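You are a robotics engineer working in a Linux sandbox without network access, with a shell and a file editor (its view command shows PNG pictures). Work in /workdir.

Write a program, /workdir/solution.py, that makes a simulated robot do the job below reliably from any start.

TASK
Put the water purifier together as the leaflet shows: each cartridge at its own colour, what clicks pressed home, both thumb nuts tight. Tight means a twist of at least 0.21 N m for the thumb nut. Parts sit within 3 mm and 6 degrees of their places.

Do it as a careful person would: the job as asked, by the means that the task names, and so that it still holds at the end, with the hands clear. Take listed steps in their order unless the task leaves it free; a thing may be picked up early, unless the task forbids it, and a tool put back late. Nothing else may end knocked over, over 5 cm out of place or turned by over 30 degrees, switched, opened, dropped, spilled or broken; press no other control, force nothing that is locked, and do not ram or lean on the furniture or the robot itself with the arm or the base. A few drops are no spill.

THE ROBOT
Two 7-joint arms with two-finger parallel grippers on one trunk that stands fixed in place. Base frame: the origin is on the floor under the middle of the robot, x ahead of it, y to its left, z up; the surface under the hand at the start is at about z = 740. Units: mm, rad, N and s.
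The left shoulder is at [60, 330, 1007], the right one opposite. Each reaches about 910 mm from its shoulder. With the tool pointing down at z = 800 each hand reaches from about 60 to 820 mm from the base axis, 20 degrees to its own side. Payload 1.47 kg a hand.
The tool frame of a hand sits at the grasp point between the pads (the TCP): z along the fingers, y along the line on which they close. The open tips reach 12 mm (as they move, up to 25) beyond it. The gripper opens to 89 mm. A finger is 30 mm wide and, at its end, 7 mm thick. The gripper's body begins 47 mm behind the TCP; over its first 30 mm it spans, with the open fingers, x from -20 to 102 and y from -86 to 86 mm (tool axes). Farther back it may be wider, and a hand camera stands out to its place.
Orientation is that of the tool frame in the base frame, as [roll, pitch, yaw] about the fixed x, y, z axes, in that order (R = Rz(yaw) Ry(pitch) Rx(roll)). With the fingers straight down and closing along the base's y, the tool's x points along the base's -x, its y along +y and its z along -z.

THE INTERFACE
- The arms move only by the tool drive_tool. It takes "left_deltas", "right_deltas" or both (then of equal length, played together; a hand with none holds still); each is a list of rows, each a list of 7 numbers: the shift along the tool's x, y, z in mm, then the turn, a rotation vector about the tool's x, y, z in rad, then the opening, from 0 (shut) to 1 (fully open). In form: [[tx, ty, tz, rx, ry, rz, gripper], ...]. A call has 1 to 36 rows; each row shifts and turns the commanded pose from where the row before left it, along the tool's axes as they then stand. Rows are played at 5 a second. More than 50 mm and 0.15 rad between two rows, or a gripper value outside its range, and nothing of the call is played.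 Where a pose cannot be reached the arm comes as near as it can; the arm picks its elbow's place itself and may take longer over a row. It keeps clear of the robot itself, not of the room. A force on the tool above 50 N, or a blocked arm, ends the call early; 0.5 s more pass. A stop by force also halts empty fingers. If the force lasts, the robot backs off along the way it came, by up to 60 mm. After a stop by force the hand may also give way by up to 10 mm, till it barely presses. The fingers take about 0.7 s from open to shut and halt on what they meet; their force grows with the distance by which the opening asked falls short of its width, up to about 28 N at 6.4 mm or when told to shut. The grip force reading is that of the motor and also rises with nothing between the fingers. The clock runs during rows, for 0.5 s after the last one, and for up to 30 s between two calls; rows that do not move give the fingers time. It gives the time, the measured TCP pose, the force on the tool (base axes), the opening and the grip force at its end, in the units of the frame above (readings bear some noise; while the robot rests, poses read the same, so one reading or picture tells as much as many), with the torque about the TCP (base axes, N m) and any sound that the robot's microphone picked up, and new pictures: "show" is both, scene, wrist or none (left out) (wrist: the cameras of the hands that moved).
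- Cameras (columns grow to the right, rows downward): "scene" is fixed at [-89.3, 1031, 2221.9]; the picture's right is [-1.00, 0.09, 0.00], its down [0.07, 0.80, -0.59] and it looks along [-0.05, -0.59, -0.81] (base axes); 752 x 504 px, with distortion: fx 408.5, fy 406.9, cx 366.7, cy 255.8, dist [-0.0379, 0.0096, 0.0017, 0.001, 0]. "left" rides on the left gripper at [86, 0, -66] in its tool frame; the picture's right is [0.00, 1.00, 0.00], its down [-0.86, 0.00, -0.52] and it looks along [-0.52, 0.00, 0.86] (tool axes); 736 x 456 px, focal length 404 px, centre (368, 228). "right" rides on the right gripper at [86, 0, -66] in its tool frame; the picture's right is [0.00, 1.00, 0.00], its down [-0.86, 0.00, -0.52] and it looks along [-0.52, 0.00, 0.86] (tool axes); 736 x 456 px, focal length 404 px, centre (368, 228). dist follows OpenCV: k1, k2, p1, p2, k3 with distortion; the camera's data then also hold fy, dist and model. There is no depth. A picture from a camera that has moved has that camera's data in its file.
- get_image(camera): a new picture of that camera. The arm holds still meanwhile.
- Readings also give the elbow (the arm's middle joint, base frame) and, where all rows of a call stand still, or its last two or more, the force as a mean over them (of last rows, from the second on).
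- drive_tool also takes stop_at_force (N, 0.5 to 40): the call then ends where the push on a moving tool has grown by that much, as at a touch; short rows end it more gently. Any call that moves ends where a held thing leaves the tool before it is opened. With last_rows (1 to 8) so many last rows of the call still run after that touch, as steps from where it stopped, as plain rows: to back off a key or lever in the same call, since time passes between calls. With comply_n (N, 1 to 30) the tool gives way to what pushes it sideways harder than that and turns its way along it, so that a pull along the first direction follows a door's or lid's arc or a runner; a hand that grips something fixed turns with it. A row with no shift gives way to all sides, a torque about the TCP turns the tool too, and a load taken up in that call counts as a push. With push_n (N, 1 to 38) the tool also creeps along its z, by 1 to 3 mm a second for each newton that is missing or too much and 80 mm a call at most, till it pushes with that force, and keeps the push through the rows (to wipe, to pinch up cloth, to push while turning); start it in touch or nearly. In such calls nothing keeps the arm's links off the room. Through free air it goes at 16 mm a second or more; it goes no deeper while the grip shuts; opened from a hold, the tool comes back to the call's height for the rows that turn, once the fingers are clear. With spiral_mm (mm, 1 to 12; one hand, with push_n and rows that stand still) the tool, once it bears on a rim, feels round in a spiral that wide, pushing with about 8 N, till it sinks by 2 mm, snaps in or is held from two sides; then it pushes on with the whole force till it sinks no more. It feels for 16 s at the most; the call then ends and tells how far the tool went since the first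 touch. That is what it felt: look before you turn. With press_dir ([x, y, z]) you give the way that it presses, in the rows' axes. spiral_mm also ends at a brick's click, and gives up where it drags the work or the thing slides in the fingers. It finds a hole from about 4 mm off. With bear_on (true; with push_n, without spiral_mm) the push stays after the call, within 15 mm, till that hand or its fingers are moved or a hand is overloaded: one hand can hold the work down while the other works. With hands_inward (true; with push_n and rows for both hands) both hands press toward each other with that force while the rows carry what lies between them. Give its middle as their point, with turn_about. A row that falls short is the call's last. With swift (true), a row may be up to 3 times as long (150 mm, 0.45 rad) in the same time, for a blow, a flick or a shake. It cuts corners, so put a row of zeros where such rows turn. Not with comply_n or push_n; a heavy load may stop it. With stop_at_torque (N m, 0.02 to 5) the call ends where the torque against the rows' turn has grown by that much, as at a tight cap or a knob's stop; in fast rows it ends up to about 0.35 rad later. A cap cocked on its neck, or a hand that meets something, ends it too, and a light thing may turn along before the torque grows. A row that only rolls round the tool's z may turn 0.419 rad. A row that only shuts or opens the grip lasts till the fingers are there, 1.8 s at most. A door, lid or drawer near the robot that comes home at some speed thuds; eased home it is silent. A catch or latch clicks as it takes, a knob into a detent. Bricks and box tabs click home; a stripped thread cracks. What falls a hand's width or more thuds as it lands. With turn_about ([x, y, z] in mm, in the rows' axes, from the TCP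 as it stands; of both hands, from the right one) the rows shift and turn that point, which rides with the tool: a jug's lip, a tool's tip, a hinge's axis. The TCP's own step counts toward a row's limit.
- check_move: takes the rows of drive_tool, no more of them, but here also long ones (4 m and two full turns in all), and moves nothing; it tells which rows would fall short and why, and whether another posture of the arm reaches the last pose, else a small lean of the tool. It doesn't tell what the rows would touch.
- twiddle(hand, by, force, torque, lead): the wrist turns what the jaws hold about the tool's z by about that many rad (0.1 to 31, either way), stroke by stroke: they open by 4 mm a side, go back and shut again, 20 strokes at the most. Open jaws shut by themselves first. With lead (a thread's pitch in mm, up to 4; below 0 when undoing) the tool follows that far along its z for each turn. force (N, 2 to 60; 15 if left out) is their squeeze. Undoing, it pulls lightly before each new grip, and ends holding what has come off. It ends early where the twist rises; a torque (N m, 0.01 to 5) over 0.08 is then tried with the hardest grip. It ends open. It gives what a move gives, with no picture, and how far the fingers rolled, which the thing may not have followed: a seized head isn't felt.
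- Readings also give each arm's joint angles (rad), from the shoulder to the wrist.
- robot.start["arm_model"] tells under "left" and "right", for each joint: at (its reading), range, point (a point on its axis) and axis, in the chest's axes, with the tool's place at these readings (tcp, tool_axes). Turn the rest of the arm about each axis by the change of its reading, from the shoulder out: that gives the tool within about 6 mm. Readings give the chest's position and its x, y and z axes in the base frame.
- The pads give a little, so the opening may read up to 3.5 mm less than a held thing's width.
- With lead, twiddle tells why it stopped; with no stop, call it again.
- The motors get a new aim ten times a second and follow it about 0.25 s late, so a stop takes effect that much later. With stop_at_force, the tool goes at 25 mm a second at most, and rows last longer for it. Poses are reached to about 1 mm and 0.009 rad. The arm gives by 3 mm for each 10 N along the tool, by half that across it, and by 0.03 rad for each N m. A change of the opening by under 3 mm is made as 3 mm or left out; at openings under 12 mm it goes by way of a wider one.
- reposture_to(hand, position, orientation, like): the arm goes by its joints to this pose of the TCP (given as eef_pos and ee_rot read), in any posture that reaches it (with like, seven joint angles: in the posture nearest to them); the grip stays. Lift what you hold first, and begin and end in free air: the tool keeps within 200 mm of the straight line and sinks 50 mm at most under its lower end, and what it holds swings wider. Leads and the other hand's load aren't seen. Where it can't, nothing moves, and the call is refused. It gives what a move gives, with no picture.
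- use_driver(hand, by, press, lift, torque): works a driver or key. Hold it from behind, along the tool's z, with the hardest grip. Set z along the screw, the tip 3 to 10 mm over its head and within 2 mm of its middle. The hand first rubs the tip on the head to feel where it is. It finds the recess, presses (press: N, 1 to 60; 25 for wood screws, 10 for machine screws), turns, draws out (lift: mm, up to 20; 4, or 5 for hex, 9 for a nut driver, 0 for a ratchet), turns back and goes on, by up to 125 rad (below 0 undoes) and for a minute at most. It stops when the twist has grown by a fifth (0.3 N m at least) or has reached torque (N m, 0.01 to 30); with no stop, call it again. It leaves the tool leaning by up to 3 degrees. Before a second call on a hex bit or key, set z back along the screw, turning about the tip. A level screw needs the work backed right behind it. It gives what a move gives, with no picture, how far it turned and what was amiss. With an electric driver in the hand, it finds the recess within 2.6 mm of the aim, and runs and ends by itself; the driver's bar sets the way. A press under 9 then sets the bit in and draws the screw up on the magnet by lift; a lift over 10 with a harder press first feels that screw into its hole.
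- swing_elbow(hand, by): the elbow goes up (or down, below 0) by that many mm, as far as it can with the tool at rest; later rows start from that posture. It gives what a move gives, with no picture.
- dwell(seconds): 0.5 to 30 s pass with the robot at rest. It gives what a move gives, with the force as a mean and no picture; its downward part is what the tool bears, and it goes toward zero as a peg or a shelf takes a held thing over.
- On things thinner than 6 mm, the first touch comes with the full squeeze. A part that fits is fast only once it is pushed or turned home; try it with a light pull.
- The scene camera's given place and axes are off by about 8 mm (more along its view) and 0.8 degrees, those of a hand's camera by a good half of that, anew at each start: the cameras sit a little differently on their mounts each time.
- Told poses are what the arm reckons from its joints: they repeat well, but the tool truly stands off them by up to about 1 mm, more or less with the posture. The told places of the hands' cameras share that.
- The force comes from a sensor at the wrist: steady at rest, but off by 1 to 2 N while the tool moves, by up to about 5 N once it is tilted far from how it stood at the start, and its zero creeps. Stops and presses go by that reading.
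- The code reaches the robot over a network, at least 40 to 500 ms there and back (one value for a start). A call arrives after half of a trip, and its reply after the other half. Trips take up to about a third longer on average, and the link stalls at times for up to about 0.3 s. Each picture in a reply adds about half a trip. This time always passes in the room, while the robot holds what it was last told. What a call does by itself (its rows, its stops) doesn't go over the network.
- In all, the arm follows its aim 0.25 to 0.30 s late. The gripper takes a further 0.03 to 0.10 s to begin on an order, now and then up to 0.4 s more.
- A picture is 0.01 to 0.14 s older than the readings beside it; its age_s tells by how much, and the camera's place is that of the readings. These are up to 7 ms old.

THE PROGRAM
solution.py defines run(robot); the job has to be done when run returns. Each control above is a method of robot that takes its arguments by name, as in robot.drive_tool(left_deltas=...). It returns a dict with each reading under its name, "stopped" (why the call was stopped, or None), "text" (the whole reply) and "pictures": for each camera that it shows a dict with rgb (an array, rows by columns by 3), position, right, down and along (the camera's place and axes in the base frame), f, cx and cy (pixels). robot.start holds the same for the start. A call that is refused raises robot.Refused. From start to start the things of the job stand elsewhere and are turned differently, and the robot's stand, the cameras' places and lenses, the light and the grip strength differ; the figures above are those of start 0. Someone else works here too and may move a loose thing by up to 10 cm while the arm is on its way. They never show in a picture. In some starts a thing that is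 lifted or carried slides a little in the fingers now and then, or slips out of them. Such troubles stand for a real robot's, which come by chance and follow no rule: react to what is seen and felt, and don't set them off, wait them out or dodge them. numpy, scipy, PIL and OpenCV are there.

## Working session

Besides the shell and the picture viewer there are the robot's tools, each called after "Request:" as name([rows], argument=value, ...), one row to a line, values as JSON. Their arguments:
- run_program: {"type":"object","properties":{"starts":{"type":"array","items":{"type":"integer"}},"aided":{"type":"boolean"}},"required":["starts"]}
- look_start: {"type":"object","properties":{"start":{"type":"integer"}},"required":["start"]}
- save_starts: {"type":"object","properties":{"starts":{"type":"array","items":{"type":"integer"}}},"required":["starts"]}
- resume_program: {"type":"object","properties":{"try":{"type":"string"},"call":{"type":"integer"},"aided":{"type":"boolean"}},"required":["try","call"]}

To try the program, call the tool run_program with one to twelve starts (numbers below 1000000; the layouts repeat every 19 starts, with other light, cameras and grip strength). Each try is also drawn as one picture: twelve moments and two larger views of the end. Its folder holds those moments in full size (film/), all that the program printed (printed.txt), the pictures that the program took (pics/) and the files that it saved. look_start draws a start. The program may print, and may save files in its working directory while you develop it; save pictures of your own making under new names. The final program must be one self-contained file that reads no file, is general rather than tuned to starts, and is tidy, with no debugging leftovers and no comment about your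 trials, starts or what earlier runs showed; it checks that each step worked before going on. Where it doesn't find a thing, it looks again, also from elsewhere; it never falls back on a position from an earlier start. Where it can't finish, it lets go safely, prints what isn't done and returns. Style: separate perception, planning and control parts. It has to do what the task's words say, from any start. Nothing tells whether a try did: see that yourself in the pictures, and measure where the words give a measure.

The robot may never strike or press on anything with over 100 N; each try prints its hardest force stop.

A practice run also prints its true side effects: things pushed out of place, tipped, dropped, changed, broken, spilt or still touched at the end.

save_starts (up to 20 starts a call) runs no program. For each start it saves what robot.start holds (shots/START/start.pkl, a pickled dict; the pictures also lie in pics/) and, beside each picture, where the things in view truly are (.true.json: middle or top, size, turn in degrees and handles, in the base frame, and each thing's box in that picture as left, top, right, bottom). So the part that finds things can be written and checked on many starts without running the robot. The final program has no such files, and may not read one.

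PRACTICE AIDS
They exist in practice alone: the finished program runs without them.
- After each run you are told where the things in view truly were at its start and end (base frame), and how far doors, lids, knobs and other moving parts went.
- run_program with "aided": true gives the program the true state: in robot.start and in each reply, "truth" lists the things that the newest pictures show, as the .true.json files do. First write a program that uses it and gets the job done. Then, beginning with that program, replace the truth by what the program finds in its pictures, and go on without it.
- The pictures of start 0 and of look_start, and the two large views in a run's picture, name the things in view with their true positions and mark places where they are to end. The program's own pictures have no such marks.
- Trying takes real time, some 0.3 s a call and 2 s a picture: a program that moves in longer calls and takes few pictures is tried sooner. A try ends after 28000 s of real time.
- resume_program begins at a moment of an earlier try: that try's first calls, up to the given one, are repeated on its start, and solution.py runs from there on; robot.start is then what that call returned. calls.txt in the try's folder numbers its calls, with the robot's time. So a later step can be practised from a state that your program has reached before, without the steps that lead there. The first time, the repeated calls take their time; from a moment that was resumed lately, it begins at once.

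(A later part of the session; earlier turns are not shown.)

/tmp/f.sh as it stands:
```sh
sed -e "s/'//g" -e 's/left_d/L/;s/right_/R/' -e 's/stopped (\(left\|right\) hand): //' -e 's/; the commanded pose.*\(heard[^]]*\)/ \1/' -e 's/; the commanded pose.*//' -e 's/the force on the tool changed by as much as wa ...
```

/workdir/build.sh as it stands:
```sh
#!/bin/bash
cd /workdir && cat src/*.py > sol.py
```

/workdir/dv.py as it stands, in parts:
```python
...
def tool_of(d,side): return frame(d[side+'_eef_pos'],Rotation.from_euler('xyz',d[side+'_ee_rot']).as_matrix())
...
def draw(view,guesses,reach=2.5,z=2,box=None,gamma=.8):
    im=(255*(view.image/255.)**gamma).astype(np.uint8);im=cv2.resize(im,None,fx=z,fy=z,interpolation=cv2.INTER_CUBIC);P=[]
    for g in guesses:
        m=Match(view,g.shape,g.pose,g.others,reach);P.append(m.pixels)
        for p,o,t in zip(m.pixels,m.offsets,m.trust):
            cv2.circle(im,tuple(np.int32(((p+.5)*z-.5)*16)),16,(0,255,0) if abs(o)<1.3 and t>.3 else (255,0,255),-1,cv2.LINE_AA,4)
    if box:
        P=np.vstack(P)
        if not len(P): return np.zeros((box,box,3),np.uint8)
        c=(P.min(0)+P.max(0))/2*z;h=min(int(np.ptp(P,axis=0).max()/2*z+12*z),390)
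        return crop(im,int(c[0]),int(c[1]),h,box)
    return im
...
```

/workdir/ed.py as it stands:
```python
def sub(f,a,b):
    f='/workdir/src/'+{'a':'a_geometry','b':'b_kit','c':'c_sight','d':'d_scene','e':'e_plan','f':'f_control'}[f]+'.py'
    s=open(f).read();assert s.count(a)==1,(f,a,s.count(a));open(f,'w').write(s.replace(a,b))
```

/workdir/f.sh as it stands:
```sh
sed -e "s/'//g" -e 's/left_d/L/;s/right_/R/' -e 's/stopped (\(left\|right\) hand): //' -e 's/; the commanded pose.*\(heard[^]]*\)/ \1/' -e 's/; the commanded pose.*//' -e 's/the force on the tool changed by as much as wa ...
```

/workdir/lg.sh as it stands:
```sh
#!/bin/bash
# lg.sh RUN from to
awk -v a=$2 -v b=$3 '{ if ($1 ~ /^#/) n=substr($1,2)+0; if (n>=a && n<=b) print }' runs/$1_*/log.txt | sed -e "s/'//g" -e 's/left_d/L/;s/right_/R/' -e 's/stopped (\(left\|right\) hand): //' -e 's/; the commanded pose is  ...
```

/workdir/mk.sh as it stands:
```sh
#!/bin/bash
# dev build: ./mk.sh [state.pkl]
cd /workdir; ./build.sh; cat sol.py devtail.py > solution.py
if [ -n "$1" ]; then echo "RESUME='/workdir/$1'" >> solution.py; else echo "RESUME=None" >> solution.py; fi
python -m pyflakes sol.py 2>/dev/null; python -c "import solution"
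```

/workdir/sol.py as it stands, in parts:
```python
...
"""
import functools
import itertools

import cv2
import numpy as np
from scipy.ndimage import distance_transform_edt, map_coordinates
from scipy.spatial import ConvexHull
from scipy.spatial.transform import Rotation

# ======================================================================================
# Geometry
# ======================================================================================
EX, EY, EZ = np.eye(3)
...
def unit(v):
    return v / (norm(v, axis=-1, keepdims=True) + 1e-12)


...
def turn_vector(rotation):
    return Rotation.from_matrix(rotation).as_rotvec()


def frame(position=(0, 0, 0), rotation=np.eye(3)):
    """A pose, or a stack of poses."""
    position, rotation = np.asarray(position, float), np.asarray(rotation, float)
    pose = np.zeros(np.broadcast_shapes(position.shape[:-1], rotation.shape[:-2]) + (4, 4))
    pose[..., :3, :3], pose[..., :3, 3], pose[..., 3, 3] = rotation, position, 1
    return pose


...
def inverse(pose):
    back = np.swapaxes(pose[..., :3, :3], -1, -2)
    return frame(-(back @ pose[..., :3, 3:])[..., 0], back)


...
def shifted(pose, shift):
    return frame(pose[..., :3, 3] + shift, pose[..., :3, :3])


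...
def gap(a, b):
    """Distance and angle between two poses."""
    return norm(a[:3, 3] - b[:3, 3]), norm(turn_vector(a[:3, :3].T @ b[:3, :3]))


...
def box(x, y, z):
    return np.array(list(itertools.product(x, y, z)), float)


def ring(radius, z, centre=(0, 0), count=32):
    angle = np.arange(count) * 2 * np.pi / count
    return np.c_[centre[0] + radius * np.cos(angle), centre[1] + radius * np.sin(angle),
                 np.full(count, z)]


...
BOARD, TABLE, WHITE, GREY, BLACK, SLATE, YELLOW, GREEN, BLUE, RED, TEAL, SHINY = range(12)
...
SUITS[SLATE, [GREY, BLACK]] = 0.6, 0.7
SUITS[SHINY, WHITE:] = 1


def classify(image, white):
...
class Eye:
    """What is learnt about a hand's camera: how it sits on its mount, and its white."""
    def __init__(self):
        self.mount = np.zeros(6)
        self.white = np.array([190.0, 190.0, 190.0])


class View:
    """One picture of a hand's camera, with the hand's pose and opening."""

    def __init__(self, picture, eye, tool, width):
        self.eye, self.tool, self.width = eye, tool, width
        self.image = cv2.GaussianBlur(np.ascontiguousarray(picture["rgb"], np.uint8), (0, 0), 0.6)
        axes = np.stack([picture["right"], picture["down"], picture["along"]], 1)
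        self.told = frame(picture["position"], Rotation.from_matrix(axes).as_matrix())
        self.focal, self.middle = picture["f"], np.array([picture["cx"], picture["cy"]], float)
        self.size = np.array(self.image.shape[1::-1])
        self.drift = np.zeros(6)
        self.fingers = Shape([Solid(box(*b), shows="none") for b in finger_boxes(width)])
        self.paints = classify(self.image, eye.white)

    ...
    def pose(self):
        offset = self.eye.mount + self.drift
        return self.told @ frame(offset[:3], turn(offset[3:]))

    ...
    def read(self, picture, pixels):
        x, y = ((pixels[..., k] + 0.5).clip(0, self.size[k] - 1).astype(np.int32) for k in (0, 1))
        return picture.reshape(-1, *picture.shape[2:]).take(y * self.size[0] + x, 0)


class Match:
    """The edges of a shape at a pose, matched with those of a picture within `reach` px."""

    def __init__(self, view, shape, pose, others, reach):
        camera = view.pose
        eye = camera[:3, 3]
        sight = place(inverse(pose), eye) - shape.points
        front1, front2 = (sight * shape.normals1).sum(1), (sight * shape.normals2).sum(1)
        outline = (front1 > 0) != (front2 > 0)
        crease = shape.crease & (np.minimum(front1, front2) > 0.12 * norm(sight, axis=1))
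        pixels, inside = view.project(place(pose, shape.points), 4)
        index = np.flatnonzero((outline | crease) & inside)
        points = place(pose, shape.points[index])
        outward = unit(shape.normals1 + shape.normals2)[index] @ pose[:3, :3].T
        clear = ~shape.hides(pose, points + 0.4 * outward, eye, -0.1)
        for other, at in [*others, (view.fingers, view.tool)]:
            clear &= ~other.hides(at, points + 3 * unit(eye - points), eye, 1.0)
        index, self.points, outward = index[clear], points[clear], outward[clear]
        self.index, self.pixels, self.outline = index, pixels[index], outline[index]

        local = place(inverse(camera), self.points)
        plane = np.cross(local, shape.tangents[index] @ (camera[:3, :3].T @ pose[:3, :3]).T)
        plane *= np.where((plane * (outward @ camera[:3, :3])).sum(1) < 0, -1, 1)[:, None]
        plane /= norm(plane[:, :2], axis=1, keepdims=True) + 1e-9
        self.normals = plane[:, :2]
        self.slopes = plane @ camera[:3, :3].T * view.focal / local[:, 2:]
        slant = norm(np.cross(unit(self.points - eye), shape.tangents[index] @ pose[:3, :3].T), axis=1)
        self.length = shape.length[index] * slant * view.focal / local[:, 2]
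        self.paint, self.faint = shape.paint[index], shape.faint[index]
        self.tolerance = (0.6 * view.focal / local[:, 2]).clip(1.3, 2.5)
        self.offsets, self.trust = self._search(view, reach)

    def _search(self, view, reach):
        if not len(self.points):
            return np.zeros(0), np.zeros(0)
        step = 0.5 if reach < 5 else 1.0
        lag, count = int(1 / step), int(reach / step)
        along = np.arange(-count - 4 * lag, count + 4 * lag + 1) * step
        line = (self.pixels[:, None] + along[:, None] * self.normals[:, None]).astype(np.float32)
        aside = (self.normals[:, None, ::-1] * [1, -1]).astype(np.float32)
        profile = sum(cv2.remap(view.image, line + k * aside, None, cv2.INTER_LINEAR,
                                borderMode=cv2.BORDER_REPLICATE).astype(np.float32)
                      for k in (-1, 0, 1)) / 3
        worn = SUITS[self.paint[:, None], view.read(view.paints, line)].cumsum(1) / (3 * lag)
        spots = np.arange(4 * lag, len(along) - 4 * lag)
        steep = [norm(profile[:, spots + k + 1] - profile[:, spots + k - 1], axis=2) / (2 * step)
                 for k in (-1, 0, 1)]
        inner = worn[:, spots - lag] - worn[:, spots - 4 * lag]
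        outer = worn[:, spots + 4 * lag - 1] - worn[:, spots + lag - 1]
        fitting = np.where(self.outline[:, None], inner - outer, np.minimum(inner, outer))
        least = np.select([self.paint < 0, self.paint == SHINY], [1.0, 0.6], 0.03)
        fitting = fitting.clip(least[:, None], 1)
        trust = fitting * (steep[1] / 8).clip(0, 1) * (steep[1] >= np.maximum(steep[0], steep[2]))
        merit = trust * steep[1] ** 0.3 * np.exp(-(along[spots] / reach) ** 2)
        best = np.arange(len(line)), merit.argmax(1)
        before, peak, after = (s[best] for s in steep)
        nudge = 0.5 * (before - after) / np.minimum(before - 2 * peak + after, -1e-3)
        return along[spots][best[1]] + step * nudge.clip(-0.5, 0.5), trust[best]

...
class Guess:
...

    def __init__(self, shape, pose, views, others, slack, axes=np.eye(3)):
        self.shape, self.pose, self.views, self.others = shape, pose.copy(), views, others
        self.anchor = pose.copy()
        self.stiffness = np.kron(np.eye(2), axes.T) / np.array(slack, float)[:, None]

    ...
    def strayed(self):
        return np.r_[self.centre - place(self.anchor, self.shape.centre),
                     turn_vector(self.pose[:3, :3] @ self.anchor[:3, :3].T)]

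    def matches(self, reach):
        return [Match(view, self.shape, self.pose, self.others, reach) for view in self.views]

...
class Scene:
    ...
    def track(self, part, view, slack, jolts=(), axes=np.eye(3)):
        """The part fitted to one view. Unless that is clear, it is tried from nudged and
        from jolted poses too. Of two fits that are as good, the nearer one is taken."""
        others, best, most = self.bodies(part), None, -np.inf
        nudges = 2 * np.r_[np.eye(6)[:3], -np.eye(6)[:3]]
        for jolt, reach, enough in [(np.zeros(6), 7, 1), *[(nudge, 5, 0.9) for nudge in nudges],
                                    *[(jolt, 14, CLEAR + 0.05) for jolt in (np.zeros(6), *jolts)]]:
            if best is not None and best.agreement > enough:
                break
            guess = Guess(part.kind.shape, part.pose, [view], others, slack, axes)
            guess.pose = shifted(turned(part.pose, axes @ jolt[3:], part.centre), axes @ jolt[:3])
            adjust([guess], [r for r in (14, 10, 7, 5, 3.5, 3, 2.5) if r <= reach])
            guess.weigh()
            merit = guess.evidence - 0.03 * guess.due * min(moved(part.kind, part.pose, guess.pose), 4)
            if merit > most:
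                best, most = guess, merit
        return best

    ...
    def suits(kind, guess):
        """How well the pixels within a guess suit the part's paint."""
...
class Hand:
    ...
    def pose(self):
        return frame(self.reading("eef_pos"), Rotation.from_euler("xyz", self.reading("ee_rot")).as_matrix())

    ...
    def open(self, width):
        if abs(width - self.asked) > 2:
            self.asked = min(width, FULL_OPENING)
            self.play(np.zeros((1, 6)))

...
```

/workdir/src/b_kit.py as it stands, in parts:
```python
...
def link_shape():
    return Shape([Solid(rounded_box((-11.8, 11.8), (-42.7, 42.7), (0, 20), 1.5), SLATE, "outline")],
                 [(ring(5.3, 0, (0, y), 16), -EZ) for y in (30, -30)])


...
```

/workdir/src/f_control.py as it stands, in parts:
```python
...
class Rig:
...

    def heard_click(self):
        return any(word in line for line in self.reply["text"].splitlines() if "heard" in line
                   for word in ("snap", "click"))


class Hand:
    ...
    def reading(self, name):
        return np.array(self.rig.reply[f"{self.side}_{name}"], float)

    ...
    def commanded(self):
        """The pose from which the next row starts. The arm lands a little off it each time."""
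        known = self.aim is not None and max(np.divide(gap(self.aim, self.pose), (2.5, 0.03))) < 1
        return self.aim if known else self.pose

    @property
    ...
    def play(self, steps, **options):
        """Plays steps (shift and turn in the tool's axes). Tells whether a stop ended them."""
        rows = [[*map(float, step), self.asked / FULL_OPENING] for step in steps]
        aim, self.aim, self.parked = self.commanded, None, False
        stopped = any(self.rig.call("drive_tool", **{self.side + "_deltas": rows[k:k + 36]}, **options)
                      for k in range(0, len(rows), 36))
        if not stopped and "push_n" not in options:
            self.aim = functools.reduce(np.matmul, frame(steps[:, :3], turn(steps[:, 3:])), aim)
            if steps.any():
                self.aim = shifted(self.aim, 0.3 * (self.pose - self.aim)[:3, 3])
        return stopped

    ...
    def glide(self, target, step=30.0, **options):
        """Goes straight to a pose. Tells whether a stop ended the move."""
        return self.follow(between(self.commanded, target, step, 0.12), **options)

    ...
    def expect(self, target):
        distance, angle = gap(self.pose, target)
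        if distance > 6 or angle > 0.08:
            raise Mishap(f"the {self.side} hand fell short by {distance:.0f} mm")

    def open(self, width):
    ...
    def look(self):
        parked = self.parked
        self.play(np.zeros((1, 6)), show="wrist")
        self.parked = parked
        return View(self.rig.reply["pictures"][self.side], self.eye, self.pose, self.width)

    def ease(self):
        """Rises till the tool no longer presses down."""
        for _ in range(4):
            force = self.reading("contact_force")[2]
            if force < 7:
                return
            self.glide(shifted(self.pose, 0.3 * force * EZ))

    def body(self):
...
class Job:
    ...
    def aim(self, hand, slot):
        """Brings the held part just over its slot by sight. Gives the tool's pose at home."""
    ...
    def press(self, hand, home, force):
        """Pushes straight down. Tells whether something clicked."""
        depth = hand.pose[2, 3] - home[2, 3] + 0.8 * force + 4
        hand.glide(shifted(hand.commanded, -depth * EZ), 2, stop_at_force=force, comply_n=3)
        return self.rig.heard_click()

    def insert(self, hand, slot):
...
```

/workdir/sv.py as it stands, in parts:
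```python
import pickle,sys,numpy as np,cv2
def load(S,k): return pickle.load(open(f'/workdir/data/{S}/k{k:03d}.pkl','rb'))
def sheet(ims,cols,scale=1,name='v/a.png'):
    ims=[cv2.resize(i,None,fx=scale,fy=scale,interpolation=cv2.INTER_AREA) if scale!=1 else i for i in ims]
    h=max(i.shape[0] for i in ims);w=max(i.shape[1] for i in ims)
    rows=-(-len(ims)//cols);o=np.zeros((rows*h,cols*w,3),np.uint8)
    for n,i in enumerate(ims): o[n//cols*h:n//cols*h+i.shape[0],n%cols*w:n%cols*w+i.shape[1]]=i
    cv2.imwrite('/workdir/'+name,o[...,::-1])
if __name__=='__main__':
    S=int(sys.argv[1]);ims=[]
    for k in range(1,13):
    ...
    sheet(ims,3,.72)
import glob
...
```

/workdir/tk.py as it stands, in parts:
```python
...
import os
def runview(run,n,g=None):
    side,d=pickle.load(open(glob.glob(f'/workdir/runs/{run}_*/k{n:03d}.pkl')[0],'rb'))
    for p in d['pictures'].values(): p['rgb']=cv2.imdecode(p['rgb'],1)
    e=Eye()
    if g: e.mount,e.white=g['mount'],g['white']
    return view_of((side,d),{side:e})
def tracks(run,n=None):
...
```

View /workdir/v/a.png

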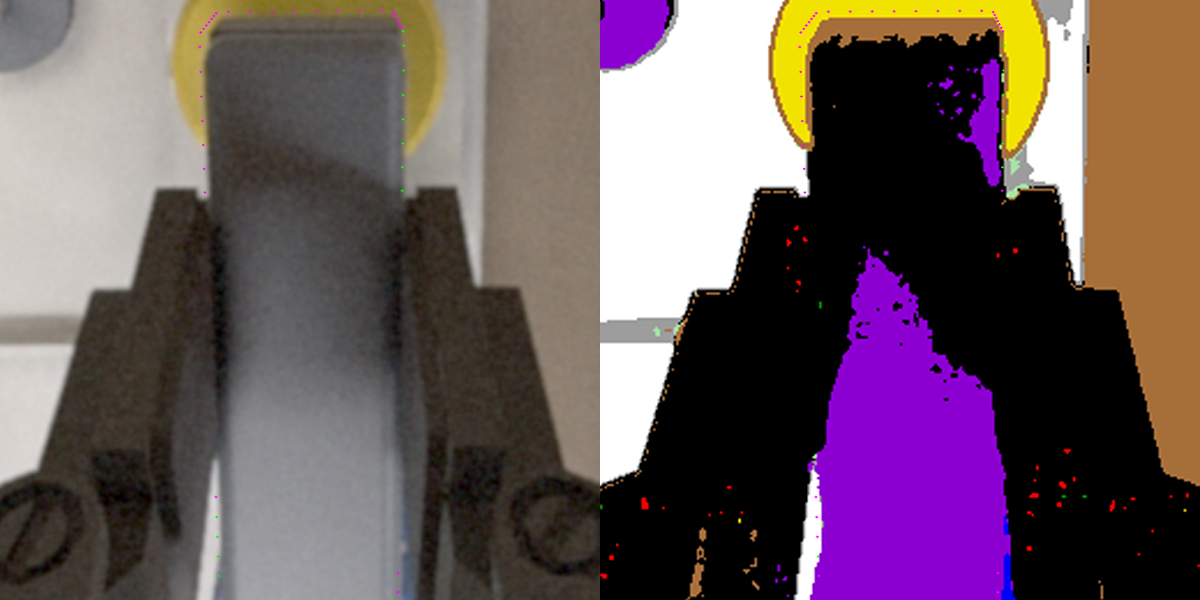

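```bash
cd /workdir && cat > t13.py <<'E'
from tk import *
R=[]
for f in sorted(glob.glob('runs/023_*/k*.pkl')):
    k=int(f[-7:-4]);v=runview('023',k);r=inverse(v.tool)@v.told
    side,d=pickle.load(open(f,'rb'))
    print(k,side,r[:3,3],np.degrees(turn_vector(r[:3,:3])),v.width,d['pictures'][side].get('age_s'))
E
python t13.py
```

```text
145 right [ 86.6    0.66 -66.6 ] [-24.35 -24.39  87.61] 64.8 0.026
149 right [ 87.07   0.49 -66.13] [-24.44 -24.41  87.67] 46.0 0.04
152 right [ 86.81  -0.46 -66.09] [-24.46 -24.37  87.56] 46.0 0.03
160 right [ 86.57  -0.42 -66.3 ] [-24.37 -24.4   87.57] 56.0 0.015
164 right [ 86.01  -0.37 -66.18] [-24.37 -24.42  87.61] 41.2 0.029
168 right [ 86.05  -0.03 -65.89] [-24.36 -24.48  87.58] 24.0 0.017
173 right [ 86.73  -0.21 -66.36] [-24.42 -24.44  87.55] 24.0 0.043
181 right [ 86.44  -0.1  -66.25] [-24.37 -24.37  87.66] 34.0 0.032
185 right [ 86.66   0.32 -66.11] [-24.39 -24.42  87.57] 41.2 0.037
189 right [ 86.83   0.28 -65.92] [-24.43 -24.42  87.63] 24.0 0.03
193 right [ 86.12   0.49 -66.14] [-24.43 -24.38  87.59] 24.0 0.039
195 right [ 86.12   0.33 -66.07] [-24.38 -24.38  87.61] 24.0 0.04
206 right [ 86.17   0.29 -66.44] [-24.45 -24.39  87.64] 34.4 0.019
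212 left [ 86.49   0.35 -66.65] [-24.35 -24.47  87.59] 38.8 0.029
216 left [ 86.49  -0.06 -66.34] [-24.37 -24.41  87.55] 26.4 0.041
220 left [ 86.2    0.27 -66.72] [-24.42 -24.42  87.58] 26.4 0.04
222 left [ 86.63  -0.08 -66.46] [-24.43 -24.41  87.6 ] 26.4 0.037
224 left [ 86.83   0.04 -66.49] [-24.34 -24.43  87.53] 26.4 0.019
232 left [ 86.37   0.16 -66.48] [-24.37 -24.4   87.53] 36.9 0.027
```

```bash
cd /workdir && python - <<'E'
from ed import sub
sub('c','''        self.white = np.array([190.0, 190.0, 190.0])
''','''        self.white = np.array([190.0, 190.0, 190.0])
        self.tools = []

    def steady(self, camera, tool):
        """The tool's pose as it follows from the camera's, which bears less noise."""
        self.tools.append(inverse(camera) @ tool)
        tools = np.array(self.tools)
        return camera @ frame(tools[:, :3, 3].mean(0), Rotation.from_matrix(tools[:, :3, :3]).mean().as_matrix())
''')
sub('c','''        self.eye, self.tool, self.width = eye, tool, width
''','')
sub('c','''        self.focal, self.middle = picture["f"]''','''        self.eye, self.tool, self.width = eye, eye.steady(self.told, tool), width
        self.focal, self.middle = picture["f"]''')
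sub('c','''    """The edges of a shape at a pose, matched with those of a picture within `reach` px."""

    def __init__(self, view, shape, pose, others, reach):''','''    """The edges of a shape at a pose, matched with those of a picture within `reach` px.
    An edge that does not border on the right paint gets only the trust `lenience`."""

    def __init__(self, view, shape, pose, others, reach, lenience=STRICT):''')
sub('c','self._search(view, reach)','self._search(view, reach, lenience)')
sub('c','def _search(self, view, reach):','def _search(self, view, reach, lenience):')
sub('c','[1.0, 0.6], 0.03)','[1.0, 0.6], lenience)')
sub('c','''SUITS[SHINY, WHITE:] = 1
''','''SUITS[SHINY, WHITE:] = 1
STRICT, LENIENT = 0.03, 0.5
''')
sub('c','''slack, axes=np.eye(3)):
        self.shape, self.pose, self.views, self.others = shape, pose.copy(), views, others
        self.anchor = pose.copy()''','''slack, axes=np.eye(3), lenience=STRICT):
        self.shape, self.pose, self.views, self.others = shape, pose.copy(), views, others
        self.anchor, self.lenience = pose.copy(), lenience''')
sub('c','self.others, reach) for view','self.others, reach, self.lenience) for view')
sub('d','[view], others, slack, axes)','[view], others, slack, axes, LENIENT)')
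s=open('tk.py').read()
s=s.replace("    e=Eye()\n","    e=Eye();e.tools=list(g['tools']) if g and 'tools' in g else meantools(run,side)\n").replace("def runview","""import functools
@functools.lru_cache(None)
def _mt(run,side):
    e=Eye()
    for f in sorted(glob.glob(f'/workdir/runs/{run}_*/k*.pkl'))[:40]:
        s,d=pickle.load(open(f,'rb'))
        if s==side:
            p=d['pictures'][s];e.steady(frame(p['position'],Rotation.from_matrix(np.stack([p['right'],p['down'],p['along']],1)).as_matrix()),tool_of(d,s))
    return e.tools
def meantools(run,side): return list(_mt(run,side))
def runview""")
open('tk.py','w').write(s)
s=open('dv.py').read().replace("Match(view,g.shape,g.pose,g.others,reach)","Match(view,g.shape,g.pose,g.others,reach,g.lenience)");open('dv.py','w').write(s)
E
./build.sh; cat > t14.py <<'E'
from tk import *
import sol
rng=np.random.default_rng(0)
for run in sys.argv[1:]:
  for k,g,sc,part in tracks(run):
    if part is sc.base: continue
    v=runview(run,k,g);out=[]
    for L in (0.03,0.5):
        sol.LENIENT=L;G=sc.track(part,v,g['slack'],(),g['axes']);s=G.strayed()
        keep=part.pose;d=unit(rng.normal(size=3)*[1,1,0])*25;part.pose=shifted(keep,d);B=sc.track(part,v,g['slack'],(),g['axes']);part.pose=keep
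        out.append('%.2f %s %s (neg %.2f %.2f)'%(G.agreement,(s[:3]@g['axes']).round(1),np.degrees(s[3:]@g['axes']).round(1),B.agreement,sc.suits(part.kind,B).mean()))
    print(k,part.kind.name[:5],'H' if g['slack'][1]==.6 else ' ',' | '.join(out))
E
python t14.py 023 | tr -s ' '
```

```text
145 red c 0.90 [ 0.7 -0.7 -0.2] [-1.2 -0.1 0.4] (neg 0.44 0.39) | 0.97 [ 0.7 -0.7 -0.2] [-1.2 -0.1 0.3] (neg 0.58 0.36)
149 red c H 0.84 [ 0.6 0.4 -0.6] [ 0.1 -0.3 -0.1] (neg 0.43 0.42) | 0.97 [ 0.6 0.4 -0.6] [ 0.1 -0.3 -0.2] (neg 0.64 0.75)
152 red c H 0.77 [-0.4 -0.7 0.3] [-0.1 0.1 -0.1] (neg 0.48 0.36) | 0.98 [-0.4 -0.7 0.2] [-0.1 0.1 -0.2] (neg 0.67 0.43)
160 red c 0.95 [0.5 0.1 0.3] [-0.1 -0.1 -0. ] (neg 0.40 0.75) | 0.98 [0.6 0.1 0.3] [-0.1 -0.2 -0.1] (neg 0.59 0.54)
164 link 0.90 [ 0.2 -0.6 0.2] [ 0.1 -0.2 0.2] (neg 0.02 0.30) | 0.92 [-1. 0.2 0.4] [-0.7 -1.2 0.2] (neg 0.43 0.01)
168 link H 0.91 [-0.3 -0.1 0.6] [ 0.2 -0.4 0.1] (neg 0.02 0.27) | 0.96 [-0.2 -0.1 0.5] [ 0.2 -0.3 0. ] (neg 0.50 0.18)
173 link H 0.89 [ 0.8 -0.1 -0.5] [-0. 0.2 0.1] (neg 0.06 0.18) | 0.97 [ 0.8 -0.1 -0.6] [0.1 0.2 0. ] (neg 0.59 0.27)
181 link 0.92 [ 0. -0.4 1.1] [-1. -0.2 -0. ] (neg 0.02 0.26) | 0.95 [ 0. -0.4 1.1] [-1. -0.3 -0. ] (neg 0.40 0.54)
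185 link 0.60 [ 0.5 -0.5 0.2] [0.1 0.4 0.8] (neg 0.02 0.19) | 0.78 [0.7 1.9 0. ] [-0.2 -0.2 0.7] (neg 0.37 0.74)
189 link H 0.93 [0.2 0.3 0.2] [0.3 0.6 0. ] (neg 0.41 0.84) | 0.93 [0.2 0.3 0.2] [0.3 0.6 0. ] (neg 0.33 0.32)
193 link H 0.65 [-2.9 0.4 -0.9] [ 0.1 -1.2 -0. ] (neg 0.05 0.79) | 0.94 [-0.7 0.4 0. ] [ 0.1 -1.1 -0.1] (neg 0.50 0.25)
195 link H 0.66 [-0.6 -0.2 -0.2] [-0.1 -0.3 -0.1] (neg 0.02 0.36) | 0.92 [ 0.8 -0.2 0.3] [-0.2 -0.8 -0.2] (neg 0.57 0.14)
206 link 0.91 [-0.6 -0.3 1.2] [-1. -0.1 -3.1] (neg 0.06 0.17) | 0.97 [-0.6 -0.3 1.3] [-0.9 -0. -3.1] (neg 0.51 0.12)
212 bar 0.99 [ 0. 0. -0.5] [0.5 0.9 0.1] (neg 0.99 0.46) | 0.99 [ 0. 0. -0.5] [0.5 0.9 0.1] (neg 0.72 0.04)
216 bar H 0.98 [-0.5 -0.8 1.4] [-0.2 -0.3 -0.3] (neg 0.66 0.00) | 0.98 [-0.5 -0.8 1.4] [-0.2 -0.3 -0.3] (neg 0.32 0.31)
220 bar H 0.99 [-0.4 0.1 1.4] [-0.2 1.3 0.2] (neg 0.90 0.57) | 0.99 [-0.4 0.1 1.4] [-0.2 1.3 0.2] (neg 0.75 0.67)
222 bar H 0.99 [ 0.1 -0.2 -0.3] [-0. 1.3 0.2] (neg 0.31 0.40) | 0.99 [ 0.1 -0.2 -0.3] [-0. 1.3 0.2] (neg 0.76 0.73)
224 bar H 0.99 [ 0. 0. -0.] [ 0. -0.1 -0.1] (neg 0.85 0.50) | 0.99 [ 0. 0. -0.] [ 0. -0.1 -0.1] (neg 0.70 0.75)
232 bar 0.99 [-0.3 -0. -1.1] [0.3 0. 0.1] (neg 0.84 0.57) | 0.99 [-0.3 -0. -1.1] [0.3 0. 0.1] (neg 0.66 0.23)
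```

```bash
cd /workdir && python - <<'E'
from ed import sub
sub('c','''        least = np.select([self.paint < 0, self.paint == SHINY], [1.0, 0.6], lenience)
        fitting = fitting.clip(least[:, None], 1)
''','''        least = np.select([self.paint < 0, self.paint == SHINY], [1.0, 0.6], 0.03)[:, None]
        fitting = np.maximum(fitting.clip(least, 1), lenient * (steep[1] / 25 - 0.3).clip(0, 0.7))
''')
sub('c','reach, lenience=STRICT):','reach, lenient=False):')
sub('c','    An edge that does not border on the right paint gets only the trust `lenience`.','    An outline must border on the right paint; a lenient match takes any strong edge too.')
sub('c','self._search(view, reach, lenience)','self._search(view, reach, lenient)')
sub('c','def _search(self, view, reach, lenience):','def _search(self, view, reach, lenient):')
sub('c','STRICT, LENIENT = 0.03, 0.5\n','')
sub('c','lenience=STRICT):','lenient=False):')
sub('c','self.anchor, self.lenience = pose.copy(), lenience','self.anchor, self.lenient = pose.copy(), lenient')
sub('c','reach, self.lenience)','reach, self.lenient)')
sub('d','axes, LENIENT)','axes, lenient=True)')
E
sed -i 's/g.lenience/g.lenient/' dv.py; ./build.sh; sed -i 's/for L in (0.03,0.5):/for L in (1,):/' t14.py; python t14.py 023 | tr -s ' '
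```

```text
145 red c 0.97 [ 0.7 -0.7 -0.2] [-1.2 -0.1 0.4] (neg 0.47 0.35)
149 red c H 0.89 [ 0.6 0.4 -0.6] [ 0.1 -0.3 -0.2] (neg 0.50 0.36)
152 red c H 0.88 [-0.4 -0.7 0.3] [-0.1 0.1 -0.1] (neg 0.63 0.85)
160 red c 0.98 [0.6 0. 0.3] [-0.2 -0.4 -0.1] (neg 0.50 0.40)
164 link 0.92 [ 0.2 -0.6 0.2] [-0. -0.2 0.1] (neg 0.03 0.25)
168 link H 0.95 [-0.2 -0.1 0.5] [ 0.2 -0.3 0.1] (neg 0.11 0.05)
173 link H 0.95 [ 0.9 -0.1 -0.7] [0.2 0.3 0. ] (neg 0.15 0.71)
181 link 0.92 [ 0. -0.4 1.1] [-1. -0.2 -0.1] (neg 0.25 0.02)
185 link 0.59 [ 0.5 -0.5 0.2] [0.1 0.4 0.8] (neg 0.02 0.44)
189 link H 0.91 [0.2 0.3 0.2] [0.3 0.7 0. ] (neg 0.02 0.60)
193 link H 0.81 [-0.8 0.3 0.1] [ 0. -0.8 -0. ] (neg 0.29 0.00)
195 link H 0.81 [-0.6 -0.2 -0.2] [-0.1 -0.4 -0.1] (neg 0.16 0.03)
206 link 0.94 [-0.6 -0.3 1.2] [-0.9 -0. -3.1] (neg 0.38 0.00)
212 bar 0.99 [ 0. 0. -0.5] [0.5 0.9 0.1] (neg 0.32 0.13)
216 bar H 0.98 [-0.5 -0.8 1.4] [-0.2 -0.3 -0.3] (neg 0.30 0.28)
220 bar H 0.99 [-0.4 0.1 1.4] [-0.2 1.3 0.2] (neg 0.90 0.57)
222 bar H 0.99 [ 0.1 -0.2 -0.3] [-0. 1.3 0.2] (neg 0.34 0.26)
224 bar H 0.99 [ 0. 0. -0.] [ 0. -0.1 -0.1] (neg 0.74 0.76)
232 bar 0.99 [-0.3 -0. -1.1] [0.3 0. 0.1] (neg 0.87 0.59)
```

```bash
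cd /workdir && python - <<'E'
from ed import sub
sub('b','''                 [(ring(5.3, 0, (0, y), 16), -EZ) for y in (30, -30)])''','''                 [(ring(5.3, 0, (0, y), 16), -EZ) for y in (30, -30)],
                 [(box((-5, 5), [s * 42.2], [19.5]), unit(s * EY + 0.2 * EZ)) for s in (1, -1)])''')
sub('f','''        known = self.aim is not None and max(np.divide(gap(self.aim, self.pose), (2.5, 0.03))) < 1
        return self.aim if known else self.pose
''','''        return self.pose if self.aim is None else self.aim
''')
sub('f','''        """The pose from which the next row starts. The arm lands a little off it each time."""''','''        """The pose from which the next row starts. It is steadier than the measured one."""''')
sub('f','''            if steps.any():
                self.aim = shifted(self.aim, 0.3 * (self.pose - self.aim)[:3, 3])
''','')
sub('f','''        if distance > 6 or angle > 0.08:
''','''        if distance > 6 or angle > 0.08:
            self.aim = None
''')
sub('f','''        return View(self.rig.reply["pictures"][self.side], self.eye, self.pose, self.width)

    def ease(self):
        """Rises till the tool no longer presses down."""
        for _ in range(4):
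            force = self.reading("contact_force")[2]
            if force < 7:
                return
            self.glide(shifted(self.pose, 0.3 * force * EZ))
''','''        view = View(self.rig.reply["pictures"][self.side], self.eye, self.pose, self.width)
        print('      aim', None if self.aim is None else ((view.tool - self.aim)[:3, 3], np.degrees(turn_vector(view.tool[:3,:3] @ self.aim[:3,:3].T))), (view.tool - self.pose)[:3, 3])  # DEBUG
        if self.aim is None or gap(self.aim, view.tool)[0] > 1.5:
            self.aim = view.tool
        return view

    def ease(self):
        """Takes back as much of the command as makes the tool press down."""
        if gap(self.commanded, self.pose)[0] > 3:
            self.glide(self.pose, 8)
        for _ in range(8):
            force = self.reading("contact_force")[2]
            if force < 7:
                return
            self.glide(shifted(self.commanded, 0.4 * force * EZ))
            self.aim = None
''')
sub('f','''        depth = hand.pose[2, 3] - home[2, 3] + 0.8 * force + 4
        hand.glide(shifted(hand.commanded, -depth * EZ), 2, stop_at_force=force, comply_n=3)
        return self.rig.heard_click()
''','''        depth = hand.pose[2, 3] - home[2, 3] + 1.3 * force + 6
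        hand.glide(shifted(hand.commanded, -depth * EZ), max(2, depth / 35), stop_at_force=force, comply_n=3)
        clicked = self.rig.heard("snap", "click")
        hand.ease()
        return clicked
''')
sub('f','''    def heard_click(self):
        return any(word in line for line in self.reply["text"].splitlines() if "heard" in line
                   for word in ("snap", "click"))
''','''    def heard(self, *sounds):
        lines = [line for line in self.reply["text"].splitlines() if line.startswith("heard")]
        return any(sound in line for line in lines for sound in sounds)
''')
s=open('src/f_control.py').read().replace('self.rig.heard_click()','self.rig.heard("snap", "click")');open('src/f_control.py','w').write(s)
E
ls runs/023_*/ | grep '^s'|tr '\n' ' '; ./mk.sh runs/023_start25/s181.pkl
```

```text
s140.pkl s160.pkl s181.pkl s206.pkl solution.py 
```

Request:
resume_program(try="023_start25", call=41)

```text
start 25: the program ran to its end; ended at 480 s after 182 calls; force stops 0; side effects: filter membrane is still touched; picture: runs/024_start25/film.png
truly, at the start (base frame, mm): clamp bar middle [755.0, 65.0, 764.0], turned -90.0 degrees; drip grid middle [524.0, -266.0, 759.0], turned 117.0 degrees; sediment cartridge middle [695.0, 385.0, 799.0], turned -90.0 degrees; carbon cartridge middle [605.0, 300.0, 799.0], turned -90.0 degrees; membrane cartridge middle [605.0, 385.0, 799.0], turned -90.0 degrees; mineral cartridge middle [694.0, 273.0, 772.0], turned -27.0 degrees; link piece middle [772.0, -308.0, 759.0], turned 146.0 degrees; link piece middle [712.0, -210.0, 759.0], turned -12.0 degrees; thumb nut middle [434.0, 231.0, 747.0], turned -161.0 degrees; thumb nut middle [539.0, 335.0, 756.0], turned 46.0 degrees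; spout middle [605.0, -250.0, 800.0], turned -90.0 degrees; flow knob middle [666.0, -316.0, 760.0], turned -95.0 degrees; purifier base middle [609.0, 65.0, 823.0], turned -90.0 degrees; brown purifier board middle [655.0, 65.0, 751.0], turned -90.0 degrees
truly, at the end (base frame, mm): clamp bar middle [756.0, 64.0, 764.0], turned -90.0 degrees; drip grid middle [524.0, -266.0, 759.0], turned 117.0 degrees; sediment cartridge middle [695.0, 385.0, 799.0], turned -90.0 degrees; carbon cartridge middle [605.0, 300.0, 799.0], turned -90.0 degrees; membrane cartridge middle [282.0, 450.0, 1065.0], turned 142.0 degrees; mineral cartridge middle [695.0, 273.0, 772.0], turned -27.0 degrees; link piece middle [646.0, 5.0, 861.0], turned 90.0 degrees; link piece middle [646.0, 125.0, 861.0], turned -90.0 degrees; thumb nut middle [434.0, 231.0, 747.0], turned -161.0 degrees; thumb nut middle [539.0, 335.0, 756.0], turned 46.0 degrees
Mishap: the left hand fell short by 13 mm
Mishap: the left hand fell short by 10 mm
Mishap: the left hand fell short by 13 mm
Mishap: the left hand fell short by 12 mm
Mishap: no way to take the link
Mishap: the fingers did not close on the link
Mishap: the fingers did not close on the link
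Mishap: the fingers did not close on the link
Mishap: the left hand fell short by 12 mm
Mishap: the left hand fell short by 12 mm
Mishap: a finger met something on its way to the bar
Mishap: a finger met something on its way to the bar cpu 47
```

```bash
cd /workdir && head -2 runs/023_*/calls.txt; tail -1 runs/023_*/calls.txt; rm -rf runs/024_*/k*.pkl runs/024_*/pics; du -sh runs; df -h . | tail -1
```

```text
1 3.2 s reposture_to
2 8.0 s reposture_to
232 471.9 s reposture_to
1.0G	runs
/dev/vda        252G  2.7G   79G   4% /
```

Request:
resume_program(try="023_start25", call=181)

```text
start 25: the program ran to its end; ended at 531 s after 81 calls; force stops 0; side effects: none; picture: runs/025_start25/film.png
truly, at the start (base frame, mm): clamp bar middle [755.0, 65.0, 764.0], turned -90.0 degrees; drip grid middle [524.0, -266.0, 759.0], turned 117.0 degrees; sediment cartridge middle [695.0, 385.0, 799.0], turned -90.0 degrees; carbon cartridge middle [605.0, 300.0, 799.0], turned -90.0 degrees; membrane cartridge middle [605.0, 385.0, 799.0], turned -90.0 degrees; mineral cartridge middle [694.0, 273.0, 772.0], turned -27.0 degrees; link piece middle [772.0, -308.0, 759.0], turned 146.0 degrees; link piece middle [712.0, -210.0, 759.0], turned -12.0 degrees; thumb nut middle [434.0, 231.0, 747.0], turned -161.0 degrees; thumb nut middle [539.0, 335.0, 756.0], turned 46.0 degrees; spout middle [605.0, -250.0, 800.0], turned -90.0 degrees; flow knob middle [666.0, -316.0, 760.0], turned -95.0 degrees; purifier base middle [609.0, 65.0, 823.0], turned -90.0 degrees; brown purifier board middle [655.0, 65.0, 751.0], turned -90.0 degrees
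truly, at the end (base frame, mm): clamp bar middle [704.0, 62.0, 758.0], turned -91.0 degrees; drip grid middle [524.0, -266.0, 759.0], turned 117.0 degrees; sediment cartridge middle [646.0, 155.0, 812.0], turned 125.0 degrees; carbon cartridge middle [646.0, 95.0, 812.0], turned 78.0 degrees; membrane cartridge middle [646.0, 35.0, 812.0], turned -26.0 degrees; mineral cartridge middle [645.0, -26.0, 812.0], turned 94.0 degrees; link piece middle [645.0, 5.0, 862.0], turned -92.0 degrees; link piece middle [646.0, 125.0, 861.0], turned 90.0 degrees; thumb nut middle [434.0, 231.0, 747.0], turned -161.0 degrees; thumb nut middle [539.0, 335.0, 756.0], turned 46.0 degrees
Mishap: no way to take the bar
Mishap: no way to take the bar
Mishap: no way to take the bar
Mishap: no way to take the bar
Mishap: no way to take the bar
Mishap: no way to take the bar
Mishap: no way to take the bar
Mishap: no way to take the bar
Mishap: no way to take the bar
Mishap: no way to take the bar
Mishap: no way to take the bar
Mishap: no way to take the bar cpu 17
```

```bash
cd /workdir && sed -i 's/cut -c1-${1:-200}/sed -e "s\/array\/\/g" -e "s\/  *\/ \/g" | cut -c1-${1:-200}/' f.sh; ./lg.sh 025 182 224 400 | grep -v route | bash f.sh 150
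```

```text
 #182 t387.3 drive {R: 1x[0.17,-0.93,-25,0,0,-0,0.38]} -> [643,-12.9,1007.4] F [0.5,-0.2,0] Tz 0.01 w 34
 #183 t389.5 repos {positi: [695.85,-206.17,827.73],like: [0.24,0.57,-0.03,1.78,-0.29,0.49,0.67]} -> [695.5,-205.7,827.8] F [0.3,-0.1,0] Tz 0 w 34 q [
 #184 t390.5 drive {R: 1x[0,0,0,0,0,0,0.47]} -> [696,-206.1,827.8] F [0.4,0,-0.3] Tz 0.01 w 41.2
 #185 t391.3 drive {R: 1x[0,0,0,0,0,0,0.47],show: wrist} -> [696,-206.2,827.6] F [0.1,-0.1,-0.2] Tz 0.01 w 41.2
 aim (([ 0.15,-0.03,-0.13]),([-0.07,0.02,0.02])) [0. 0. 0.]
 track link agree 0.73 due 695 shift [ 0.18 0.05 -0.15] turn [ 0.03 -0.01 0.01] at [ 712.07 -209.76 758.91]
 #186 t394.7 drive {R: 13x[0.01,-0,3.86,0,0,-0,0.47],stop_a: 6} -> [713.2,-210.5,780.4] F [0,-0.1,-0.3] Tz 0 w 41.2
 #187 t395.9 drive {R: 1x[0,0,0,0,0,0,0]} -> [713.4,-209.4,780.6] F [0.8,0.1,0.2] Tz 0 w 24
 #188 t397.6 drive {R: 5x[1.71,-0,-4.7,0,0,0,0],stop_a: 7} -> [712.3,-209.5,804.7] F [0.2,0.2,-0.8] Tz -0.01 w 24
 #189 t398.4 drive {R: 1x[0,0,0,0,0,0,0],show: wrist} -> [712.3,-209.6,805.3] F [0.2,0,-0.7] Tz 0 w 24
 aim (([-0.4 ,0.17,-0.3 ]),([-0.11,-0.03,0. ])) [ 0.01 -0.14 -0. ]
 track link agree 0.98 due 524 shift [0.7 0.27 0.08] turn [0.31 0.42 0.06] at [ 711.74 -209.92 783.77]
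 #190 t399.6 drive {R: 1x[8.07,-0.58,-23.11,-0,0,-0,0]} -> [712.8,-209.3,829.7] F [0.2,-0.2,-0.6] Tz 0.01 w 24
 #191 t402.6 repos {positi: [645.49,125.4,987.59],like: [0.57,1.08,0.01,0.4,0.27,1.47,-1]} -> [645.3,125.3,987.5] F [0.2,-0.3,-0.2] Tz 0.02 w 24 q [0.
 #192 t404 drive {R: 4x[-6.69,-0.14,18.85,0,0,0,0]} -> [645.7,125.1,908.5] F [0,-0.4,0] Tz 0 w 24
 #193 t404.8 drive {R: 1x[0,0,0,0,0,0,0],show: wrist} -> [645.6,124.7,907.7] F [0.1,-0.2,0.1] Tz 0.01 w 24
 aim (([ 0.11,-1.07,0.2 ]),([-0.12,-0.16,-0.14])) [ 0. -0.37 0.09]
 track link agree 0.89 due 497 shift [-0.68 -0.04 0.62] turn [-0.05 0.37 0.11] at [646.06 123.15 885.46]
 track base agree 0.93 due 1743 shift [-0.17 -0.12 0.16] turn [ 0.09 0.05 -0.03] at [609.3 64.57 823.5 ]
 #194 t406.1 drive {R: 2x[-1.33,-0.05,4.28,0,-0,-0,0]} -> [645.4,125.8,898.6] F [0.2,-0.4,0] Tz 0.03 w 24
 #195 t408.5 drive {R: 9x[-0.66,-0.01,1.89,0,0,-0,0],stop_a: 5,comply: 3} -> [645.7,125.6,884.2] F [-1.2,-0.4,4.4] Tz 0.03 w 24
 #196 t412.7 drive {R: 23x[-0.65,-0.01,1.87,0,0,0,0],stop_a: 30,comply: 3} -> [645.2,125.4,882.2] F [-3.2,-1.9,1.5] Tz 0 w 24 q [heard: snap,"stopped 
 #197 t413.7 drive {R: 1x[0,0,0,0,0,0,0.38]} -> [646,125.5,881.2] F [0.3,-0.2,0.1] Tz 0.03 w 34.4
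 #198 t415.1 drive {R: 4x[0,0,-12.5,0,0,0,0.38]} -> [644.8,108.2,928.4] F [-0.1,-0.2,-0.1] Tz 0 w 34.4
 #199 t416 drive {R: 1x[0,0,0,0,0,0,0.38],show: wrist} -> [644.9,108.3,928.4] F [0.1,-0.5,0.1] Tz 0.01 w 34.4
 aim (([ 0.8 ,0.44,-0.3 ]),([-0.02,0.06,0.02])) [-0.1 -0.4 0.15]
 track base agree 0.94 due 1771 shift [ 0.04 -0.14 -0.01] turn [ 0.02 0.02 -0.05] at [609.34 64.43 823.49]
 track link agree 0.89 due 692 shift [-0.23 -0.8 -1.14] turn [ 0.71 -0.23 -0.35] at [645.69 123.53 860.16]
CHECK link clicked True fitted True
MOVE bar left goal cost 1.7+0.1+0.3 lean 14 11 from [755.12 64.48 763.76] to [645.82 64.31 871.71]
 #200 t417.6 drive {L: 1x[0,0,0,0,0,0,0.5]} -> [280.1,449.8,1079.8] F [-0.2,0.4,0.3] Tz -0.01 w 44
 #201 t418.7 drive {R: 1x[-0.09,1.33,-24.41,0,-0,0,0.38]} -> [645.2,99,951.5] F [-0.1,-0.3,0.3] Tz 0.01 w 34.4
 #202 t421.2 repos {positi: [280,-450,1080],like: [-0.5,-0.78,-0,2.36,0,1.56,-0.5]} -> [279.9,-450.2,1079.8] F [0.4,-0.1,0] Tz 0.01 w 34.4 q [-0.48,-0
 #203 t424.8 repos {positi: [735.14,81.26,882.16],like: [0.32,0.8,0,1.19,0.13,0.94,-1.33]} -> [735.6,81.9,882] F [0.4,0.9,0.5] Tz -0.04 w 44 q [0.31,0
 #204 t426.1 drive {L: 3x[0,0,16.67,0,0,0,0.5]} -> [743.4,72.8,833.1] F [0.5,0.8,0.7] Tz -0.04 w 44
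 #205 t427.8 drive {L: 1x[0,0,0,0,0,0,0.5],show: wrist} -> [743.4,71.9,833.5] F [0.3,1,0.8] Tz -0.05 w 44
 aim (([-0.25,-0.71,-0.16]),([-0.1 ,-0.01,-0.06])) [0. 0. 0.]
 track bar agree 0.97 due 857 shift [-0.13 0.05 -0.4 ] turn [0.55 0.73 0.09] at [754.99 64.53 763.36]
 #206 t431.1 drive {L: 13x[0.04,-0.05,3.88,-0,-0,-0,0.5],stop_a: 6} -> [752.7,63.7,784.3] F [0.1,0.9,0.7] Tz -0.03 w 44
 #207 t432.3 drive {L: 1x[0,0,0,0,0,0,0]} -> [752.6,63.7,784.3] F [0.5,0.7,0.6] Tz -0.02 w 26.4
 #208 t434 drive {L: 5x[0.81,-0.8,-4.87,0,0,0,0],stop_a: 7} -> [752.3,63.9,809.5] F [0.3,1,-0.5] Tz -0.04 w 26.4
 #209 t434.8 drive {L: 1x[0,0,0,0,0,0,0],show: wrist} -> [752.2,63.9,809] F [0.3,0.9,-0.7] Tz -0.04 w 26.4
 aim (([-0.09,-0.19,-0.92]),([-0.12,-0.12,-0.14])) [ 0.01 -0.29 -0.14]
 track bar agree 0.98 due 649 shift [-0.4 -0.51 1.11] turn [-0.13 -0.91 -0.23] at [755.55 64.6 786.9 ]
 #210 t436.1 drive {L: 2x[3.98,-3.74,-23.93,0,0,0,0]} -> [751.1,64.8,857.8] F [0.4,1,-0.7] Tz -0.05 w 26.4
 #211 t437.3 repos {positi: [644.07,63.81,985.37],like: [0.38,0.47,0.01,1.41,0.16,1.12,-1.26]} -> [704.5,59.7,935.1] F [0.2,1,2.2] Tz -0.05 w 0 q [0.3
Mishap: the held thing left the tool
 #212 t439.1 drive {L: 1x[0,0,0,0,0,0,0.11]} -> [707.9,57.1,949.8] F [0.4,0.9,0.8] Tz -0.04 w 10
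 #213 t442.4 repos {positi: [668.14,60.19,959],like: [0.47,0.37,-0.02,1.77,-0.44,0.55,0.79]} -> [667.6,59.7,958.9] F [-0.1,0.6,1.9] Tz -0.06 w 10 q [0
 #214 t444 drive {L: 1x[0,0,0,0,0,0,1]} -> [667.8,60,959.1] F [-0.1,0.7,1.9] Tz -0.07 w 88.4
 #215 t444.8 drive {L: 1x[0,0,0,0,0,0,1],show: wrist} -> [667.8,60,959.1] F [0,0.5,1.8] Tz -0.06 w 88.4
 aim (([-0.33,0.07,0.29]),([ 0.09,-0.08,0.13])) [0. 0.26 0.19]
 #216 t447.3 repos {positi: [707.51,108.61,956.99],like: [0.37,1.05,-0,0.47,-0.1,1.67,1.93]} -> [707.5,108.3,957.7] F [-0.6,0.3,0.1] Tz -0.02 w 88.4 q
 #217 t448.1 drive {L: 1x[0,0,0,0,0,0,1],show: wrist} -> [707.3,108.3,956.9] F [-0.6,0.4,0.3] Tz -0.01 w 88.4
 aim (([-0.45,-0.16,0.1 ]),([-0.22,0.12,-0.11])) [-0.24 0.15 0.19]
 find bar True [703.28 60.94 751.05] up [-0.38 -0.06 0.92] agree 0.91 cpu 0.5
Mishap: no way to take the bar
 #218 t451.2 repos {positi: [663.91,60.94,959],like: [0.48,0.36,-0.01,1.79,-0.45,0.55,0.8]} -> [663.8,61,959.2] F [0.2,0.5,2.1] Tz -0.06 w 88.4 q [0.4
 #219 t452 drive {L: 1x[0,0,0,0,0,0,1],show: wrist} -> [664.1,60.8,958.9] F [-0.1,0.6,2] Tz -0.06 w 88.4
 aim (([ 0.18,-0.19,0.02]),([-0.12,0.24,-0.07])) [-0.01 -0.05 0.12]
 #220 t454.3 repos {positi: [703.28,109.36,956.99],like: [0.37,0.95,-0,0.63,-0.1,1.59,1.94]} -> [703.7,109,957.3] F [-0.6,0.1,0.4] Tz -0.02 w 88.4 q [
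 #221 t455.1 drive {L: 1x[0,0,0,0,0,0,1],show: wrist} -> [703.6,108.9,957] F [-0.7,0.1,0] Tz -0.02 w 88.4
 aim (([ 0.02,-0.45,0.08]),([-0.15,-0.08,-0.11])) [-0.3 0.01 0.07]
 find bar True [703.31 61.32 758.7 ] up [-0.44 -0.01 0.9 ] agree 1.00 cpu 1.3
Mishap: no way to take the bar
 #222 t458.8 repos {positi: [663.94,61.32,959],like: [0.47,0.36,-0.01,1.79,-0.45,0.55,0.8]} -> [663.5,61.8,959.5] F [-0.2,0.8,2] Tz -0.07 w 88.4 q [0.
 #223 t459.6 drive {L: 1x[0,0,0,0,0,0,1],show: wrist} -> [663.6,61.4,959.4] F [-0.1,0.8,2] Tz -0.07 w 88.4
 aim (([-0.17,0.25,0.32]),([-0.01,-0.06,-0.07])) [ 0.17 0.17 -0.08]
 #224 t461.9 repos {positi: [703.31,109.74,956.99],like: [0.37,0.95,-0,0.63,-0.1,1.59,1.94]} -> [703.6,109.7,957] F [-0.8,0.4,0.4] Tz -0.02 w 88.4 q [
```

```bash
cd /workdir && ls runs/025_*/ | grep '^s'|head -3|tr '\n' ' '; ./mk.sh runs/025_start25/s199.pkl; grep -c . runs/025_*/calls.txt; sed -n '199p' runs/025_*/calls.txt; sed -n '198p' runs/025_*/calls.txt
```

```text
s181.pkl s199.pkl s212.pkl 262
199 416.0 s drive_tool
198 415.1 s drive_tool
```

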